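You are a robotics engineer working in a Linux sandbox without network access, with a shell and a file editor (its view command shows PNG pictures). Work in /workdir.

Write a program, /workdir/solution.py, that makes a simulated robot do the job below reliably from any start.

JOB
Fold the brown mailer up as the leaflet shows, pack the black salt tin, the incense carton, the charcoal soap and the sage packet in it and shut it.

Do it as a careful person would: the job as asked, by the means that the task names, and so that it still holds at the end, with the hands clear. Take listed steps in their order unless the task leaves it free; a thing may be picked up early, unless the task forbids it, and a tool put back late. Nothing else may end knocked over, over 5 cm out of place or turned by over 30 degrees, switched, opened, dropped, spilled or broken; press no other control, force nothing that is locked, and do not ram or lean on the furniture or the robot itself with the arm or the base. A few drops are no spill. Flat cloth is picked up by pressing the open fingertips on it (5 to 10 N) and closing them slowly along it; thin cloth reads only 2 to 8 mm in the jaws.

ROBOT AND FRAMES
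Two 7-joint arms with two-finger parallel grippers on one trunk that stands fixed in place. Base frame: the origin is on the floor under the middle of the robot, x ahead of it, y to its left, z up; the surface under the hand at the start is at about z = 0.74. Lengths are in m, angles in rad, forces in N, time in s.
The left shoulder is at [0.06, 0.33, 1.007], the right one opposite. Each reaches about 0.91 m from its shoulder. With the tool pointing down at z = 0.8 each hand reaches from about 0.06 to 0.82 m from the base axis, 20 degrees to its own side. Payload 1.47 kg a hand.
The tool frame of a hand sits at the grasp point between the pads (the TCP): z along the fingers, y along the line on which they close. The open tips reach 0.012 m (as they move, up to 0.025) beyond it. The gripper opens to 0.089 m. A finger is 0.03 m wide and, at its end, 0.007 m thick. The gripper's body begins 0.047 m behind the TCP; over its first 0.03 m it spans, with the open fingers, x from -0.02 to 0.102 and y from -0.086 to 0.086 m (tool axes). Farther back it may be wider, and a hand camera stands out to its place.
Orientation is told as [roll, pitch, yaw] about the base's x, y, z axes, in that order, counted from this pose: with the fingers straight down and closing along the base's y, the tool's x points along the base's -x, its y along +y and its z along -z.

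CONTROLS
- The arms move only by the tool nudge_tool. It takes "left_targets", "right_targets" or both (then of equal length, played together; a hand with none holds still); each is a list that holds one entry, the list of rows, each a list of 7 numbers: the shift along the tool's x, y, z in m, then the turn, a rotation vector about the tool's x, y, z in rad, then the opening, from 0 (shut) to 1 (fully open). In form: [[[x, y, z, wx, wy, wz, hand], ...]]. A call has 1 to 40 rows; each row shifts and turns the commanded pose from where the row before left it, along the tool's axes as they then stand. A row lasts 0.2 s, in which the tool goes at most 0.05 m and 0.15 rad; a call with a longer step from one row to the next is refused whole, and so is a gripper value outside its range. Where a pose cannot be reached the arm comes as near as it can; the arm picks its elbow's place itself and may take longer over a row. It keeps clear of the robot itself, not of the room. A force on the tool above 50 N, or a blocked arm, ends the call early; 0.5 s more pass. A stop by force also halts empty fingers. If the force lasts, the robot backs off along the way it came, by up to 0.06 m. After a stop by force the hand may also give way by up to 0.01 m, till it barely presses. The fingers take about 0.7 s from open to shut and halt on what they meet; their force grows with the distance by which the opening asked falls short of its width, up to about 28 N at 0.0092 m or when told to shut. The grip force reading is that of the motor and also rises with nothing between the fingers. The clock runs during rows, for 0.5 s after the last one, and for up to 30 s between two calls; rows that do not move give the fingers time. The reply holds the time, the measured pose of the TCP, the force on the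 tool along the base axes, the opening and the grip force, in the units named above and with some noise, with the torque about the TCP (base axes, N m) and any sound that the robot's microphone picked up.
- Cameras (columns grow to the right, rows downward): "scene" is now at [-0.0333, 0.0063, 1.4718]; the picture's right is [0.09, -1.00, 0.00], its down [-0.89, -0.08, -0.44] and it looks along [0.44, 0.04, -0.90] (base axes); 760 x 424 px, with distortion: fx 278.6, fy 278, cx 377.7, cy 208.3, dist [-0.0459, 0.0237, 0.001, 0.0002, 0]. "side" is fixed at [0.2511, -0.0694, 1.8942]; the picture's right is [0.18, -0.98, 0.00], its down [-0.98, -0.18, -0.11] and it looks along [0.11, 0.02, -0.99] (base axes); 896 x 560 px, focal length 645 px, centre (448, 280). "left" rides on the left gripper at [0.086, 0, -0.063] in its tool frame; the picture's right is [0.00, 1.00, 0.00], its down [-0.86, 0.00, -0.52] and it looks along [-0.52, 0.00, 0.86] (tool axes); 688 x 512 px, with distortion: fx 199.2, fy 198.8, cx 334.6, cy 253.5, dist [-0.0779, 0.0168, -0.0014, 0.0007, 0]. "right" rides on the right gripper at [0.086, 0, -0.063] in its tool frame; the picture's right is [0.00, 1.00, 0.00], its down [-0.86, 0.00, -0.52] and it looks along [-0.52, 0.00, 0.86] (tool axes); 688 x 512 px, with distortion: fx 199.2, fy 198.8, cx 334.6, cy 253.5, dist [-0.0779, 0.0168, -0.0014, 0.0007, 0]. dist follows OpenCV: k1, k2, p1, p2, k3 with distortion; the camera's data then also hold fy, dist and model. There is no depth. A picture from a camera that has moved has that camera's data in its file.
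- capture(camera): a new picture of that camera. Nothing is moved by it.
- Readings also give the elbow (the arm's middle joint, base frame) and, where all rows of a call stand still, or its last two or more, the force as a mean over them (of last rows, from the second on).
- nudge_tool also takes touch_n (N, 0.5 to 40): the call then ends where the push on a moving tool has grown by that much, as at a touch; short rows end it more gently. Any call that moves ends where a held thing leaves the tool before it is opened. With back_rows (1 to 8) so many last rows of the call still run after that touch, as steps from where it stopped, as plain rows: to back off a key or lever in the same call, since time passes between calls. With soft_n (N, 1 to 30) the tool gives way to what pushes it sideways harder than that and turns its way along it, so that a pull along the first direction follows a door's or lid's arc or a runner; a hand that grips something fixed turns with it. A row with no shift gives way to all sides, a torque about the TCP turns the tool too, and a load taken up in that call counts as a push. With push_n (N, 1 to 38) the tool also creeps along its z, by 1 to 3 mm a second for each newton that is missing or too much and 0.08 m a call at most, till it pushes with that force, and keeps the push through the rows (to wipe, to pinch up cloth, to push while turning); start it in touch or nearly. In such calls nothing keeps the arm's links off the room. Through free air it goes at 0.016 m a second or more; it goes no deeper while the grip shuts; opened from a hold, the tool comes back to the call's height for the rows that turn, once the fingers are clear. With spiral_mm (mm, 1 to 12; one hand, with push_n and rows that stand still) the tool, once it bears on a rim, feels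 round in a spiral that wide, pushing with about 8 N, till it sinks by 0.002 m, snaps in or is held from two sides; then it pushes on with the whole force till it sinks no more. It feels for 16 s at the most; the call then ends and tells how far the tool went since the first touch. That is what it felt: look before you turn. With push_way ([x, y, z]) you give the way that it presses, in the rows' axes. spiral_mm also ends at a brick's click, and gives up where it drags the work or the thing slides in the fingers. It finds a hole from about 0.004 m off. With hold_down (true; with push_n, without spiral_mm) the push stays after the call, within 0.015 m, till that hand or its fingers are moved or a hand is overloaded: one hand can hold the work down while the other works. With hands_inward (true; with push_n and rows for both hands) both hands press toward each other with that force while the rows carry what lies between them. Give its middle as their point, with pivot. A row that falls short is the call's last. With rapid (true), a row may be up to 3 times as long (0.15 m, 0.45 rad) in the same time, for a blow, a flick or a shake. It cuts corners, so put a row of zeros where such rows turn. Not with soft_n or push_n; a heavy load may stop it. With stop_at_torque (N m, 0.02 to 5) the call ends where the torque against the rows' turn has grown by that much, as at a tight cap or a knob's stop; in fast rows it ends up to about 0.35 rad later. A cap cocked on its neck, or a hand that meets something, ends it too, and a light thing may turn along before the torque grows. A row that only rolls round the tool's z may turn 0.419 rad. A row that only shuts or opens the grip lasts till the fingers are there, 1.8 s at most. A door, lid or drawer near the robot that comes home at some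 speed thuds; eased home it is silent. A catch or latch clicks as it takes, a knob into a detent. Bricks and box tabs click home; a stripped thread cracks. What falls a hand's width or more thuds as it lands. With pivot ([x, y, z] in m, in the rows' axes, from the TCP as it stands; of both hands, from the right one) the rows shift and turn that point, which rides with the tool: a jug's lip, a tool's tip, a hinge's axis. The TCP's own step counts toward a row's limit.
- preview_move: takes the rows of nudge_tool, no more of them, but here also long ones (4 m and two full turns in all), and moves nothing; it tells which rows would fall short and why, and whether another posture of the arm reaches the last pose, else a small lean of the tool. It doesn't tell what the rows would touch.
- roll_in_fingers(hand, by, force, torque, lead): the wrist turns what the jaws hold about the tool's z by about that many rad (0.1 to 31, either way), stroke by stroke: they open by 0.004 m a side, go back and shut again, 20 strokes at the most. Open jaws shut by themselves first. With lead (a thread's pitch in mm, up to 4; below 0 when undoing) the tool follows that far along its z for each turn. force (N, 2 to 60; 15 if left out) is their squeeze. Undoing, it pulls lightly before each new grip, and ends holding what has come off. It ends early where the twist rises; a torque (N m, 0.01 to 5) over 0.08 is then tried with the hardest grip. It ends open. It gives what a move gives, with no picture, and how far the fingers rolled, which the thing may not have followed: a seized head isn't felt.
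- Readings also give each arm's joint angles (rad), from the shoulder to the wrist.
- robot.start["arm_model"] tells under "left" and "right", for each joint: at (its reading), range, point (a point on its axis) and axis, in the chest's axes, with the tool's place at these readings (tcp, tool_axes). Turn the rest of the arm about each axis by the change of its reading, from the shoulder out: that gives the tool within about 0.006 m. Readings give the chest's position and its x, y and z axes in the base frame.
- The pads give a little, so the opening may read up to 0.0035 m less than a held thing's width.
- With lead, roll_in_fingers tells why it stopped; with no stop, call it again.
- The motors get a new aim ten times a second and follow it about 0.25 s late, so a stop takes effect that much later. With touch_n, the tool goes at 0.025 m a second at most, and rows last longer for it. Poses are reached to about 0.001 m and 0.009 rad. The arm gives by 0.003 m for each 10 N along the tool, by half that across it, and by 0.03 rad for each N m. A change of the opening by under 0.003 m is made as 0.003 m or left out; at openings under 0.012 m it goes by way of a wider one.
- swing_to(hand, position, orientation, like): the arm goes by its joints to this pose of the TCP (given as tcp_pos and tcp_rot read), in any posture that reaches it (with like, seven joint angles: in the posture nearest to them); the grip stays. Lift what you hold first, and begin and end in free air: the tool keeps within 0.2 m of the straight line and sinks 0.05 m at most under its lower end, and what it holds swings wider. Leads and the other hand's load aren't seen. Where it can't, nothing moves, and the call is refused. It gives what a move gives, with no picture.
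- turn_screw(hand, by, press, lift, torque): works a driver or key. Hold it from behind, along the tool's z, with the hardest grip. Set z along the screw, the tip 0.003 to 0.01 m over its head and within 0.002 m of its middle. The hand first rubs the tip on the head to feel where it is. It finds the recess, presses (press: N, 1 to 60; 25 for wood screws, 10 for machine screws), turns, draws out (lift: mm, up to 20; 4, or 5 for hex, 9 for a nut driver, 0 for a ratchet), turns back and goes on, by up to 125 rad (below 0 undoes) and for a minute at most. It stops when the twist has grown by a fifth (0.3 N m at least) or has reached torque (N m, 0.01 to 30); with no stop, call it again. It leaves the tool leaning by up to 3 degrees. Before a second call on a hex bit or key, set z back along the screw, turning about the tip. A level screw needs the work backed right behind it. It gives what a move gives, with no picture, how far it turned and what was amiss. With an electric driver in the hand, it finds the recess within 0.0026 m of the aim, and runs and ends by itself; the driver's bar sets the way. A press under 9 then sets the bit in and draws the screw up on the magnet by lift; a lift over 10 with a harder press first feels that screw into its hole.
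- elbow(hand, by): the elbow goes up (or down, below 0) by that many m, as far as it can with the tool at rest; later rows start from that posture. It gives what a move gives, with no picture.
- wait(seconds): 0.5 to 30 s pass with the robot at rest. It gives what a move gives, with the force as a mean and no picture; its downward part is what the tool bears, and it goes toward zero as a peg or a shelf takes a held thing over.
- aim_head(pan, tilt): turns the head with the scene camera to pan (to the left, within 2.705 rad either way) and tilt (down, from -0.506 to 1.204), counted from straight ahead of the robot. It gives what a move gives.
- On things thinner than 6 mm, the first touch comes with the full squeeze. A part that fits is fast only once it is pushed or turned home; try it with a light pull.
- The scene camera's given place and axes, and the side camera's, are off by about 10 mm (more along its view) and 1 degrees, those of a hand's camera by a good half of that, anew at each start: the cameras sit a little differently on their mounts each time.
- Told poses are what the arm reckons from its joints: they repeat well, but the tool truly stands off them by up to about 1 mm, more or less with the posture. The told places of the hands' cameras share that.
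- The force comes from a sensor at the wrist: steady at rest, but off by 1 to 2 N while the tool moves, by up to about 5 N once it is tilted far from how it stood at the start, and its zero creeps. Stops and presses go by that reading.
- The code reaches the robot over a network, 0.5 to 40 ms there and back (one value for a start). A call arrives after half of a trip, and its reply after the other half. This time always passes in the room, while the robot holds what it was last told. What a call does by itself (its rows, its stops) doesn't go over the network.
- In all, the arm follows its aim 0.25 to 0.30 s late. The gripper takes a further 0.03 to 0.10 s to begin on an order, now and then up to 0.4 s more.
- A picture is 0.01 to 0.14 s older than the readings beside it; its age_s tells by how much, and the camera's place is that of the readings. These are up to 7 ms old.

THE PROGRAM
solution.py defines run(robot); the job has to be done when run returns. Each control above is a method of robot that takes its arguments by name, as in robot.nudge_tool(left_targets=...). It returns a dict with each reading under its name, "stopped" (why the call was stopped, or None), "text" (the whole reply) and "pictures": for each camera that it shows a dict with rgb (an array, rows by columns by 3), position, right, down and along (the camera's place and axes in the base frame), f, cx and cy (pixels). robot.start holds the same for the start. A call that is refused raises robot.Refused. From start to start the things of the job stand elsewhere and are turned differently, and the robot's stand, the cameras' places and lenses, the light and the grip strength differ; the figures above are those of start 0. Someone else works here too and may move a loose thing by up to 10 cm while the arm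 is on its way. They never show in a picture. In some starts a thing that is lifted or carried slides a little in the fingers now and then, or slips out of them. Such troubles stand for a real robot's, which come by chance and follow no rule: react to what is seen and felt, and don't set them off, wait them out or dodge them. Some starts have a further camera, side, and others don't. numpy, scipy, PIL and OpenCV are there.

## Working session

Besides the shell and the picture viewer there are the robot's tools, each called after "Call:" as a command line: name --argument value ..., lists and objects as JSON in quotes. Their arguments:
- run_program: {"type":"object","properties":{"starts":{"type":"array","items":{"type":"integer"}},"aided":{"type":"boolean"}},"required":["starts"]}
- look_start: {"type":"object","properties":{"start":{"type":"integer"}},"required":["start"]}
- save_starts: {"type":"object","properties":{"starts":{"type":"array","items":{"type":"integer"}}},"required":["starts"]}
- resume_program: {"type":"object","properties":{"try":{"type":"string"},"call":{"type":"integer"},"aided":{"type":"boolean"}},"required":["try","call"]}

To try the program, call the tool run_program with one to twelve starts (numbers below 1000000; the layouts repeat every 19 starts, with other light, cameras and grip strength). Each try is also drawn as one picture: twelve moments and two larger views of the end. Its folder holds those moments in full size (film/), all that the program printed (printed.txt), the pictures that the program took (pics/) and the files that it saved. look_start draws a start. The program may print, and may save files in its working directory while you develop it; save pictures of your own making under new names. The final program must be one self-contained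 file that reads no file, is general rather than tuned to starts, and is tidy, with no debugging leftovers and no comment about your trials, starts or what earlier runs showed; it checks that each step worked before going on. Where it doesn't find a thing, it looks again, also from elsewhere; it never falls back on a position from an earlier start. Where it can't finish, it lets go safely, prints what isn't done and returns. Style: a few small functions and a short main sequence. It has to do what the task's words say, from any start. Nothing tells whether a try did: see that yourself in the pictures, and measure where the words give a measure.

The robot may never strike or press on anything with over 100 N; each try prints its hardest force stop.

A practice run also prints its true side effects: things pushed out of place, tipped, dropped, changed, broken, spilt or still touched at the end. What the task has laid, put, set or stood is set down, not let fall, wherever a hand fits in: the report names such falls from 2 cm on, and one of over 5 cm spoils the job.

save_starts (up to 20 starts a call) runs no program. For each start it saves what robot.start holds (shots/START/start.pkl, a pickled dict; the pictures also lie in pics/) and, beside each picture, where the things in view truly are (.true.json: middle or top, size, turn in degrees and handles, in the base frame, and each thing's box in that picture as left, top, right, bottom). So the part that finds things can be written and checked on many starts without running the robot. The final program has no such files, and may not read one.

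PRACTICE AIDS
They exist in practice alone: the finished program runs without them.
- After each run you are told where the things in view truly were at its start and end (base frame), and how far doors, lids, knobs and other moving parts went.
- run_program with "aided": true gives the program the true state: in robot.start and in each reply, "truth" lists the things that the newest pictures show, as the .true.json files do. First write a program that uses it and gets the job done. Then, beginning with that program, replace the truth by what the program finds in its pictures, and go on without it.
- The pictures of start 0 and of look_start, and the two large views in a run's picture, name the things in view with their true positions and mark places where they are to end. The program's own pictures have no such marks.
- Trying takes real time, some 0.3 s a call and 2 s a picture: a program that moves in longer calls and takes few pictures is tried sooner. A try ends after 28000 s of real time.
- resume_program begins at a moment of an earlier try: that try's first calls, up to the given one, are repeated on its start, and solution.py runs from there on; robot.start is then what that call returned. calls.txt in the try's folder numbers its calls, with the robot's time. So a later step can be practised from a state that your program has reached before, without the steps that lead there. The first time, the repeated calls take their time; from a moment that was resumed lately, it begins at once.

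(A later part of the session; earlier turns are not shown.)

```bash
cd /workdir; wc -l dev/f/*.py
```

```text
    1 dev/f/cheat.py
  171 dev/f/core.py
   38 dev/f/e.py
  208 dev/f/fold.py
   40 dev/f/frame.py
  113 dev/f/hook.py
   87 dev/f/mailer.py
   19 dev/f/main.py
   97 dev/f/pack.py
  126 dev/f/room.py
  194 dev/f/see.py
   86 dev/f/shut.py
    1 dev/f/state.py
 1181 total
```

```bash
cd /workdir/dev/f; cat core.py frame.py
```

```text
from itertools import permutations

import cv2
import numpy as np
from scipy.optimize import least_squares
from scipy.spatial import cKDTree
from scipy.spatial.transform import Rotation

HANDS = ('left', 'right')
SIDE = {'left': 1, 'right': -1}
OTHER = {'left': 'right', 'right': 'left'}
OUT = {'left': -90, 'right': 90}    # yaw at which a hand's camera is on its outer side
DOWN = np.diag([-1., 1., -1.])      # tool axes with the fingers straight down
FULL = 0.0888                       # widest opening


class Stuck(Exception):
    """A step did not work."""


def vec(*v):
    return np.array(v, float)


def rot(axis, deg):
    return Rotation.from_euler(axis, deg, degrees=True).as_matrix()


def rotvec(R):
    return Rotation.from_matrix(R).as_rotvec()


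def turned(v):
    return Rotation.from_rotvec(v).as_matrix()


def reach(gap):
    """How far the fingertips stand beyond the TCP at this opening."""
    return np.sqrt(.055 ** 2 - (gap / 2 - .0089) ** 2) - .0299


class Arm:
    """Kinematics of one arm, from the robot's own model."""

    def __init__(self, model, chest):
        self.at, self.range = np.array(model['at']), np.array(model['range'])
        self.points = np.array(model['point']) + chest
        self.axes = np.array(model['axis']) / np.linalg.norm(model['axis'], axis=1)[:, None]
        self.tcp = np.array(model['tcp']) + chest
        self.R = Rotation.from_matrix(np.array(model['tool_axes']).T).as_matrix()
        self.wide = .37     # how far out to its side the elbow may go

    def forward(self, q):
        R, t, points, axes = np.eye(3), np.zeros(3), [], []
        for point, axis, Q in zip(self.points, self.axes, turned(self.axes * (q - self.at)[:, None])):
            points.append(R @ point + t)
            axes.append(R @ axis)
            t, R = t + R @ (point - Q @ point), R @ Q
        p, points, axes = R @ self.tcp + t, np.array(points), np.array(axes)
        return p, R @ self.R, np.vstack([np.cross(axes, p - points).T, axes.T]), points

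    def solve(self, p, R):
        """Joint angles for a pose, with the elbow up and not too far out; and how badly they do."""
        way, out = p - R[:, 2] * .2 - self.points[0], vec(0, np.sign(self.points[0][1]), 0)
        q = vec(np.arctan2(way[1], way[0]) * self.axes[0][2], 0, 0, 2.2, 0, 1, 0)
        q[6] = rotvec(self.forward(q)[1].T @ R)[2] * np.sign(self.axes[6] @ self.R[:, 2])
        for upright in (True, False):
            for _ in range(60):
                a, B, J, points = self.forward(q)
                err = np.r_[p - a, .3 * rotvec(R @ B.T), -q[2] if upright else self.wide - points[3] @ out]
                if np.abs(err).max() < 1e-4:
                    break
                elbow = np.eye(7)[2] if upright else np.cross(J[3:].T, points[3] - points) @ out * (np.arange(7) < 3)
                J = np.vstack([J[:3], .3 * J[3:], elbow])
                step = J.T @ np.linalg.solve(J @ J.T + 2e-4 * np.eye(7), err)
                q += step * min(1, .4 / np.abs(step).max())
            if points[3] @ out < self.wide:
                break
        q[[4, 6]] = (q[[4, 6]] + np.pi) % (2 * np.pi) - np.pi
        margin = np.minimum(q - self.range[:, 0], self.range[:, 1] - q)
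        return q, np.abs(err).max() + .1 * np.maximum(0, .2 - margin).sum()


class Hands:
    """Both hands, moved by absolute poses (position, axes, opening) in the base frame."""

    def __init__(self, robot):
        self.robot, self.now = robot, robot.start
        chest = np.array(robot.start['chest position'])
        self.arm = {h: Arm(robot.start['arm_model'][h], chest) for h in HANDS}
        self.aim = {h: self.pose(h) for h in HANDS}
        self.gap = {h: self.now[h + '_opening'] for h in HANDS}
        self.mount = {h: np.zeros(6) for h in HANDS}
        self.clicks = 0

    def view(self, hand):
        return View(self.robot.capture(camera=hand)['pictures'][hand], self.mount[hand])

    def pose(self, hand):
        R = Rotation.from_euler('xyz', self.now[hand + '_tcp_rot']).as_matrix() @ DOWN
        return np.array(self.now[hand + '_tcp_pos']), R

    def force(self, hand):
        return np.array(self.now[hand + '_force'])

    def steps(self, ways, step, turn):
        """Cut the hands' ways into steps short enough for a row, keeping the hands in time with each other."""
        last = [(*self.aim[h], self.gap[h]) for h in ways]
        for poses in zip(*ways.values()):
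            legs = [(p, R, gap, q - p, rotvec(R.T @ Q), g - gap) for (p, R, gap), (q, Q, g) in zip(last, poses)]
            n = int(np.ceil(max(max(np.linalg.norm(leg[3]) / step, np.linalg.norm(leg[4]) / turn, .5) for leg in legs) - 1e-6))
            for t in np.arange(1, n + 1) / n:
                yield [(p + shift * t, R @ turned(spin * t), gap + wider * t) for p, R, gap, shift, spin, wider in legs]
            last = poses

    def go(self, ways, step=.04, turn=.13, **options):
        """Lead one or both hands through lists of poses; True if the move was stopped early."""
        steps = list(self.steps(ways, step, turn))
        for first in range(0, len(steps), 40):
            rows = {h: [] for h in ways}
            for poses in steps[first:first + 40]:
                for hand, (q, Q, gap) in zip(ways, poses):
                    p, R = self.aim[hand]
                    rows[hand].append(np.r_[R.T @ (q - p), rotvec(R.T @ Q), np.clip(gap / FULL, 0, 1)].tolist())
                    self.aim[hand], self.gap[hand] = (q, Q), gap
            self.now = self.robot.nudge_tool(**{h + '_targets': [rows[h]] for h in ways}, **options)
            self.clicks += str(self.now.get('heard')).count('click')
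            if self.now['stopped'] or 'push_n' in options:
                self.aim.update({h: self.pose(h) for h in ways})
            if self.now['stopped']:
                return True
        return False

    def move(self, hand, way, **options):
        return self.go({hand: way}, **options)

    def here(self, hand, shift=(0, 0, 0), gap=None):
        p, R = self.aim[hand]
        return p + shift, R, self.gap[hand] if gap is None else gap

    def swing(self, hand, pose):
        """Go by the joints to a pose in free air, in the elbow-up posture."""
        p, R, gap = pose
        self.now = self.robot.swing_to(hand=hand, position=p.tolist(), like=self.arm[hand].solve(p, R)[0].tolist(),
                                       orientation=Rotation.from_matrix(R @ DOWN).as_euler('xyz').tolist())
        self.aim[hand] = self.pose(hand) if self.now['stopped'] else (p, R)

    def touch(self, hand, shift, force=3, step=.04):
        return self.move(hand, [self.here(hand, shift)], touch_n=force, step=step)

    def settle(self, hand, pose):
        """Go to a pose in free air and take up any difference between the robot's aim and ours."""
        self.move(hand, [pose])
        self.aim[hand] = self.pose(hand)
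        self.move(hand, [pose])

    def rise(self, hand, to):
        """Straight up till the TCP is at this height."""
        for _ in range(3):
            lack = to - self.pose(hand)[0][2]
            if lack > .005:
                self.move(hand, [self.here(hand, (0, 0, lack))])
                self.aim[hand] = self.pose(hand)

    def hold_down(self, hand, force=20):
        """Press on what lies just under the fingertips, without pushing it aside, and keep pressing."""
        self.touch(hand, (0, 0, -.03))
        down = dict(push_way=(self.aim[hand][1].T @ vec(0, 0, -1)).tolist(), hold_down=True)
        for share in (.5, 1, 1):
            ease = self.force(hand) * vec(1, 1, 0) * (2 if share == 1 and self.force(hand)[2] < .7 * force else 1) * .0005
            self.move(hand, [self.here(hand, ease)] * 5, push_n=force * share, **down)


class Frame:
    """Axes u, v, z at a place (x, y, yaw) on the table."""

    def __init__(self, place):
        self.place = np.array(place, float)

    @property
    def R(self):
        return rot('z', self.place[2])

    def point(self, u, v, z):
        return vec(*self.place[:2], TABLE) + self.R @ vec(u, v, z)

    def pose(self, at, yaw=0, lean=(0, 0), gap=0., finger=0):
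        """The pose that puts a fingertip (-1, 1, or 0 for between them) at a point; the wrist leans toward u, v."""
        R = self.R @ turned(np.radians([-lean[1], lean[0], 0])) @ rot('z', yaw) @ DOWN
        return self.point(*at) - R @ vec(0, finger * gap / 2, reach(gap)), R, gap

    def tip(self, pose, gap, finger=0):
        return self.R.T @ (pose[0] + pose[1] @ vec(0, finger * gap / 2, reach(gap)) - self.point(0, 0, 0))


class Crease:
    """A level crease of the mailer, worked by the outer finger of a hand that closes across it."""

    def __init__(self, frame, at, out, yaw):
        self.frame, self.at, self.out, self.yaw = frame, vec(*at), vec(*out), yaw
        self.finger = np.sign(rot('z', yaw)[:2, 1] @ self.out)

    def place(self, d, z, lean=3, gap=FULL):
        return self.frame.pose((*(self.at + self.out * d), z), self.yaw, self.out * lean, gap, self.finger)

    def arc(self, r, deg, lean=3, gap=FULL, z=0.):
        return self.place(r * np.cos(np.radians(deg)), z + r * np.sin(np.radians(deg)), lean, gap)

    def tip(self, pose, gap=FULL):
        p = self.frame.tip(pose, gap, self.finger)
        return (p[:2] - self.at) @ self.out, p[2]
```

```bash
cd /workdir/dev/f; cat see.py room.py
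```

```text
TABLE = .74         # height of the table top
BOARD = .003        # thickness of the mailer's board


def mirrored(half):
    return half + [(u, -v) for u, v in half[::-1]]


# The blank, laid flat: for each panel the one it hangs on, a point and the direction of that crease, and its outline.
PANELS = {
    'floor': (None, None, None, mirrored([(-.0563, .0932), (.0563, .0932)])),
    'front': ('floor', (-.0563, 0), (0, 1), mirrored([(-.111, .003), (-.1195, .01), (-.1195, .0898), (-.0563, .0898)])),
    'back': ('floor', (.0563, 0), (0, -1), mirrored([(.0563, .0898), (.1195, .0898)])),
    'lid': ('back', (.1195, 0), (0, -1), mirrored([(.1195, .082), (.229, .082)])),
    'tuck': ('lid', (.229, 0), (0, -1), mirrored([(.229, .077), (.269, .077), (.28, .072), (.2855, .061)]))}
for side, s in SIDE.items():
    for name, parent, outline in (
            ('wall', 'floor', [(-.058, .0932), (-.058, .1564), (.058, .1564), (.058, .0932)]),
            ('rim', side + ' wall', [(-.054, .1564), (-.054, .1631), (.054, .1631), (.054, .1564)]),
            ('lining', side + ' rim', [(-.054, .1631), (-.0505, .225), (.0505, .225), (.054, .1631)]),
            ('front ear', 'front', [(-.1163, .0898), (-.1163, .12), (-.1, .1423), (-.06, .1423), (-.06, .0898)]),
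            ('back ear', 'back', [(.06, .0898), (.06, .1423), (.1, .1423), (.1163, .12), (.1163, .0898)]),
            ('wing', 'lid', [(.1215, .082), (.127, .101), (.137, .114), (.153, .127), (.169, .136), (.204, .136), (.2215, .082)])):
        PANELS[f'{side} {name}'] = (parent, (0, s * outline[0][1]), (s, 0), [(u, s * v) for u, v in outline[::s]])


def along(outline, step):
    """Points along a clockwise outline, and the outward direction at each."""
    points, outward = [], []
    for a, b in zip(np.array(outline), np.roll(outline, -1, 0)):
        n = int(max(1, np.linalg.norm(b - a) / step))
        points += [(*(a + (b - a) * (i + .5) / n), 0) for i in range(n)]
        outward += [vec(a[1] - b[1], b[0] - a[0], 0) / np.linalg.norm(b - a)] * n
    return np.array(points), np.array(outward)


EDGES = {name: along(panel[3], .005) for name, panel in PANELS.items()}


def panels(place, angles):
    """Axes and origin of each panel, with the floor at place (x, y, yaw) and the creases folded by these angles."""
    out = {'floor': (rot('z', place[2]), vec(*place[:2], TABLE + BOARD / 2))}
    for name, (parent, point, axis, _) in list(PANELS.items())[1:]:
        (R, t), Q, point = out[parent], turned(np.radians(angles.get(name, 0)) * vec(*axis, 0)), vec(*point, 0)
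        out[name] = R @ Q, t + R @ (point - Q @ point)
    return out


def edges(place, angles):
    """Points on all panels' edges, with the outward direction and the panel's normal at each."""
    parts = [(EDGES[n][0] @ R.T + t, EDGES[n][1] @ R.T, np.tile(R[:, 2], (len(EDGES[n][0]), 1))) for n, (R, t) in panels(place, angles).items()]
    return [np.vstack(p) for p in zip(*parts)]


class View:
    """A picture from a hand's camera. Its mounting error (shift and turn) is shared by all its views."""

    def __init__(self, picture, mount):
        self.mount, self.position = mount, np.array(picture['position'])
        self.axes = np.array([picture[k] for k in ('right', 'down', 'along')])
        self.focal, self.centre = vec(picture['f'], picture.get('fy', picture['f'])), vec(picture['cx'], picture['cy'])
        self.dist = picture.get('dist', [0] * 5)
        self.rgb = cv2.GaussianBlur(picture['rgb'].astype(np.float32), (0, 0), .6)
        red, _, blue = cv2.split(self.rgb)
        self.brown, self.shade = (red - blue) / (red + blue + 40), np.log(self.rgb + 20)
        table = self.sample(self.shade, self.project(np.mgrid[.3:.7:20j, -.5:.5:50j, TABLE:1].T.reshape(1, -1, 3)))[0]
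        table = table[table[:, 1] > 4.5]
        if len(table):
            self.shade -= np.median(table[np.argsort(table[:, 0] - table[:, 2])[:len(table) // 2 + 1]], 0)

    def project(self, points):
        X = ((points - self.position) @ self.axes.T - self.mount[:3]) @ turned(self.mount[3:])
        x, y = (X[..., i] / np.maximum(X[..., 2], .01) for i in (0, 1))
        (k1, k2, p1, p2, k3), r = self.dist, x * x + y * y
        bent = np.stack([x * k + 2 * p1 * x * y + p2 * (r + 2 * x * x), y * k + p1 * (r + 2 * y * y) + 2 * p2 * x * y], -1)
        return np.clip(bent * self.focal + self.centre, -2000, 2000)

    def sample(self, image, pixels):
        """The image's values at these pixels; NaN beyond its border."""
        grid = pixels.reshape(-1, pixels.shape[-2], 2).astype(np.float32)
        out = cv2.remap(image, grid, None, cv2.INTER_LINEAR, borderValue=[np.nan] * 4)
        return out.reshape(pixels.shape[:-1] + image.shape[2:])

    def across(self, points, outward, normal):
        """Pixels of edge points, and the outward direction across the edge in the picture."""
        at = self.project(points)
        run = self.project(points + np.cross(normal, outward) * 1e-4) - at
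        way = run[..., ::-1] * (1, -1) / (np.linalg.norm(run, axis=-1, keepdims=True) + 1e-12)
        return at, way * np.sign(((self.project(points + outward * 1e-4) - at) * way).sum(-1, keepdims=True))

    def outline(self, place, angles, span):
        """Match the mailer's outline with the brown in the picture: which edge points, on which face, lie where."""
        points, outward, normal = edges(place, angles)
        at, way = self.across(points, outward, normal)
        face = np.sign(((self.project(points + normal * 1e-4) - at) * way).sum(1, keepdims=True)) * BOARD / 2
        cover = np.zeros_like(self.brown)
        for part in np.split(at, np.cumsum([len(e[0]) for e in EDGES.values()])[:-1]):
            cv2.fillConvexPoly(cover, cv2.convexHull(np.round(part * 16).astype(np.int32)), 1, shift=4)
        at, steps = self.project(points + normal * face), np.arange(-span - 1.5, span + 1.6, .5)
        line = at[:, None] + way[:, None] * steps[:, None]
        brown = self.sample(self.brown, line)
        fall = np.nan_to_num(brown[:, :-4] - brown[:, 4:])
        best = fall[:, 1:-1].argmax(1) + 1
        a, b, c = (fall[np.arange(len(at)), best + i] for i in (-1, 0, 1))
        offset = steps[best + 2] + .25 * (c - a) / np.maximum(2 * b - a - c, 1e-6)
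        good = (b > .06) & (b >= np.maximum(a, c)) & (self.sample(cover, line)[:, steps >= 2].max(1) == 0)
        return good, face[good], (at + way * offset[:, None])[good], way[good]


def fit_mailer(views, place, angles, loose=(), mounts=(), spans=(10, 5, 3, 2)):
    """Bring the model's outline onto the pictures; frees the place, the loose angles and the given camera mounts."""
    angles, count = dict(angles), len(loose)
    first = np.r_[place, [angles.get(n, 0) for n in loose], np.ravel(mounts)]
    scale = np.r_[.01, .01, 5, [5] * count, [.006, .006, .006, .012, .012, .012] * len(mounts)]

    def misses(x, matches):
        state = first + x * scale
        angles.update(zip(loose, state[3:]))
        for mount, value in zip(mounts, state[3 + count:].reshape(-1, 6)):
            mount[:] = value
        points, _, normal = edges(state[:3], angles)
        return np.concatenate([((v.project(points[good] + normal[good] * face) - at) * way).sum(1)
                               for v, (good, face, at, way) in zip(views, matches)] + [x * .3])

    x = np.zeros(len(first))
    for span in spans:
        matches = [v.outline((first + x * scale)[:3], angles, span) for v in views]
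        x = least_squares(misses, x, args=(matches,), loss='cauchy', f_scale=span / 4, max_nfev=8).x
        miss = misses(x, matches)[:-len(x)]
    return (first + x * scale)[:3], angles, miss, matches


def search_mailer(views, angles, place, spread):
    """Rough place of the mailer within this spread (x, y, yaw): where brown lies inside its edges and none outside."""
    points, outward, _ = (part[::7] for part in edges((0, 0, 0), angles))
    for step in (vec(.02, .02, 8), vec(.005, .005, 2)):
        xs, ys, yaws = (np.arange(c - h, c + h + d / 2, d) for c, h, d in zip(place, spread, step))
        shifts, best = np.stack(np.meshgrid(xs, ys, [0]), -1).reshape(-1, 1, 3), -np.inf
        probes = np.vstack([points - outward * step[0] * .8, points + outward * step[0] * .8])
        for yaw in yaws:
            brown = np.array([v.sample(v.brown, v.project(probes @ rot('z', yaw).T + shifts)) for v in views])
            score = np.nan_to_num(np.clip(brown / .1 - 1, 0, 1), nan=.5).sum(0) @ np.repeat([1, -.6], len(points))
            if score.max() > best:
                best, place = score.max(), vec(*shifts[score.argmax(), 0, :2], yaw)
        spread = step
    return place


def block(long, wide):
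    return mirrored([(-long / 2, wide / 2), (long / 2, wide / 2)])


def placed(points, place):
    return np.array(points)[..., :2] @ rot('z', place[2])[:2, :2].T + place[:2]


class Map:
    """What the views show of a level patch, seen from straight above: its edges and its colour."""

    def __init__(self, views, centre, half, z, cell):
        axes = [np.arange(c - h, c + h, cell) for c, h in zip(centre, half)]
        self.cell, self.grid = cell, np.stack(np.meshgrid(*axes, [z], indexing='ij'), -1)[:, :, 0]
        shades = np.array([view.sample(view.shade, view.project(self.grid)) for view in views])
        slope = (np.gradient(shades, axis=1) + 1j * np.gradient(shades, axis=2)) * (1 / cell)
        edges = (slope ** 2).sum(-1) * (1 / ((np.abs(slope) ** 2).sum(-1) + 30 ** 2))
        self.edges = np.nansum(edges, 0) / np.maximum(np.isfinite(edges).sum(0), 1)
        self.colour = np.ma.median(np.ma.masked_invalid(shades), 0).filled(0)

    def like(self, colour):
        """How near each spot comes to this colour, from 0 to 1; brightness counts less, as things may glare."""
        off = cv2.GaussianBlur(self.colour, (0, 0), .005 / self.cell) - colour
        light = off.mean(-1)
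        return 1 / (1 + ((off - light[..., None]) ** 2).sum(-1) / .12 ** 2 + (light / .4) ** 2)

    def match(self, outline, yaws, tint=None, allowed=1):
        """Score and place (x, y, yaw) at which an outline fits best the edges and, if given, a map of its tint."""
        def total(image, kernel):
            return cv2.filter2D(image.astype(np.float32), -1, kernel.astype(np.float32), borderType=cv2.BORDER_CONSTANT)

        size, best = int(np.linalg.norm(outline, axis=1).max() / self.cell) + 3, (-1, None)
        for yaw in yaws:
            area = np.zeros((2 * size + 1,) * 2, np.float32)
            corners = placed(outline, vec(0, 0, yaw)) / self.cell + size
            cv2.fillPoly(area, [np.round(corners[:, ::-1] * 16).astype(np.int32)], 1, shift=4)
            du, dv = np.gradient(cv2.GaussianBlur(area, (0, 0), .7))
            rim = (du + 1j * dv) ** 2 / (du ** 2 + dv ** 2).sum()
            score = (total(self.edges.real, rim.real) + total(self.edges.imag, rim.imag)) * allowed
            if tint is not None:
                score *= total(tint, area / area.sum())
            if score.max() > best[0]:
                best = score.max(), vec(*self.grid.reshape(-1, 3)[score.argmax(), :2], yaw)
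        return best


class Good:
    """One of the things to be packed: its shape and colour, how it is held and where it goes."""

    def __init__(self, name, outline, colour, width, spot, ahead, lean):
        self.name, self.outline, self.colour, self.width = name, outline, colour, width
        self.spot, self.ahead, self.lean = spot, ahead, lean
        self.round, self.place = len(outline) > 4, None


HIGH = .019         # height of all four things
DISC = [(.0245 * np.cos(a), -.0245 * np.sin(a)) for a in np.arange(24) * np.pi / 12]
DESK, STAND = (.58, 1.23), (.193, .42)      # sizes of the table and of the leaflet's foot


def goods():
    """In the order of packing. The jaws close along each outline's second axis; colours are relative to the table's."""
    return [Good('incense carton', block(.066, .036), (-.12, -.39, -.1), .036, (.016, .031), .012, -8),
            Good('charcoal soap', block(.06, .038), (.12, .12, .09), .038, (.018, -.031), .012, -9),
            Good('sage packet', block(.03, .072), (-.09, 0, -.21), .072, (-.031, 0), 0, 0),
            Good('black salt tin', DISC, (-.58, -.65, -.77), .049, (.016, 0), 0, -15)]


def apart(points, others):
    """Distance from each point to the nearest of the others, seen from above."""
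    return cKDTree(np.reshape(others, (-1, np.shape(others)[-1]))[:, :2]).query(np.array(points)[..., :2])[0]


BODY = vec(*[(x, s * y, z) for s in (1, -1) for x, y, z in (        # corners of a hand and its camera, in tool axes
    (.105, .022, -.056), (.018, .086, -.045), (-.018, .086, -.045), (.037, .05, -.077), (-.058, .02, -.077), (-.04, .05, -.077))])
BLANK = edges((0, 0, 0), {})[0][::3]
BESIDE = np.mgrid[-.05:.131:.02, -.32:.321:.02].T.reshape(-1, 2)    # where the hands work low down beside the mailer


class Room:
    """The table, the walls round it, the leaflet's stand and the things to be packed."""

    def __init__(self, views, blank):
        self.goods = goods()
        top = Map(views, (.5, 0), (.45, .85), TABLE, .005)
        self.desk = top.match(block(*DESK), [0])[1]
        self.front = self.desk[0] - DESK[0] / 2
        warm = np.clip((top.colour[..., 0] - top.colour[..., 2]) / .1, 0, 1) * (apart(top.grid, placed(BLANK, blank)) > .055)
        on_desk = (np.abs(top.grid[..., :2] - self.desk[:2]) < np.subtract(DESK, STAND) / 2 + .02).all(-1)
        self.stand = top.match(block(*STAND), range(-30, 31, 2), warm, on_desk)[1] - (.01, -.007, 0)

    def free(self, points):
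        """How far points keep from the walls and the leaflet, which leans back."""
        h = points[..., 2] - TABLE if points.shape[-1] > 2 else 0
        u, v = np.moveaxis((points[..., :2] - self.stand[:2]) @ rot('z', self.stand[2])[:2, :2], -1, 0)
        leaflet = np.maximum(np.maximum(.5 * h - u - STAND[0] / 2, np.abs(v) - STAND[1] / 2), h - .28)
        return np.minimum(leaflet, np.minimum(self.front + DESK[0] - points[..., 0], DESK[1] / 2 - np.abs(points[..., 1] - self.desk[1])))

    def find(self, good, views, centre=None, half=.15, z=TABLE + HIGH):
        """Look for a thing's top on the whole table or round a spot; its place, or None."""
        centre, half = (self.desk, np.divide(DESK, 2)) if centre is None else (centre, (half, half))
        top = Map(views, centre, half, z, .0025)
        score, place = top.match(good.outline, [0] if good.round else range(0, 180, 10), top.like(good.colour) ** 2, self.free(top.grid) > .02)
        if score < .1:
            return None
        top = Map(views, place, (.06, .06), z, .0007)
        return top.match(good.outline, [0] if good.round else place[2] + np.arange(-8, 9, 2), None, apart(top.grid, [place]) < .008)[1]


def arm_length(hand, points):
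    return np.hypot(points[..., 0] - .06, points[..., 1] - SIDE[hand] * .33)


def work_place(room):
    """Where the mailer is best folded: square to the robot, in easy reach, with room for the hands all round."""
    def fault(place):
        sides = room.free(placed([(u, v) for u in (-.05, .09) for v in np.arange(-.3, .41, .05)], place)).min()
        return (max(0, .02 - sides) + max(0, .035 - room.free(placed(BLANK, place)).min())
                + max(0, arm_length('left', placed((.3, .025), place)) - .71) + .02 * np.hypot(2 * (place[0] - .4), place[1] - .04))

    return min((vec(room.front + x, y, 0) for x in np.arange(.14, .205, .01) for y in np.arange(.04, .2, .01)), key=fault)


def slide_path(room, start, end):
    """Places through which the flat blank can slide, bowed aside as far as the leaflet and the walls demand."""
    end = end + (0, 0, 360 * np.round((start[2] - end[2]) / 360))
    t = np.linspace(0, 1, 25)[:, None]
    bow = np.minimum(1, 4 * np.minimum(t, 1 - t))

    def fault(path):
        points = np.array([placed(BLANK[::2], p) for p in path])
        free, over = room.free(points).min(1), room.front - points[..., 0].min(1)
        return (np.maximum(0, min(.02, free[0]) - free).sum() + np.maximum(0, over - max(.05, over[0])).sum() * .3
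                + .02 * np.linalg.norm(np.diff(path[:, :2], axis=0), axis=1).sum())

    return min((start + (end - start) * t + bow * (x, y, 0) for x in np.arange(-4, 4) * .025 for y in np.arange(-2, 7) * .025), key=fault)


PRESS = [(-.09, .05), (-.09, -.05), (.175, 0), (.255, 0), (0, .195), (0, -.195), (0, .125), (0, -.125)]


def stroke(room, path):
    """Two spots on the blank for the left and the right hand, and how much of the path they can take it along."""
    def usable(hand, spot):
        at = np.array([placed(spot, p) for p in path])
        p, R, _ = Frame((0, 0, 0)).pose((0, 0, 0), OUT[hand])
        body = (p + BODY * (1, .6, 1) @ R.T) + np.pad(at, ((0, 0), (0, 1)))[:, None]
        return ((at[:, 0] > room.front + .03) & (room.free(body).min(1) > .025) & (np.abs(arm_length(hand, at) - .47) < .21)
                & (SIDE[hand] * at[:, 1] > -.12)), at

    options = []
    for a, c in permutations(PRESS, 2):
        (left, p), (right, q) = usable('left', a), usable('right', c)
        span = np.linalg.norm(p[0] - q[0])
        good = left & right & (p[:, 1] - q[:, 1] > .16) & (np.abs(path[:, 2] - path[0, 2]) < 50) & (span > .24)
        options.append((np.cumprod(good).sum(), span, a, c))
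    count, _, a, c = max(options)
    return {'left': a, 'right': c}, path[:count]


def parking(room, good, busy):
    """The nearest free spot for a thing that lies in the way, and the hand that reaches both."""
    spots = np.mgrid[room.front + .05:.7:.01, -.55:.55:.01].T.reshape(-1, 2)
    others, options = [g.place for g in room.goods if g is not good], []
    for hand in HANDS:
        lacks = [.08 - apart(spots, busy), .11 - apart(spots, others), .125 - room.free(spots), np.abs(arm_length(hand, spots) - .46) - .17,
                 -.05 - SIDE[hand] * spots[:, 1], -.05 - SIDE[hand] * good.place[1], arm_length(hand, good.place) - .68]
        fault = sum(np.maximum(0, lack) for lack in lacks) + .02 * apart(spots, [good.place])
        options.append((fault.min(), hand, spots[fault.argmin()]))
    return min(options)[1:]
```

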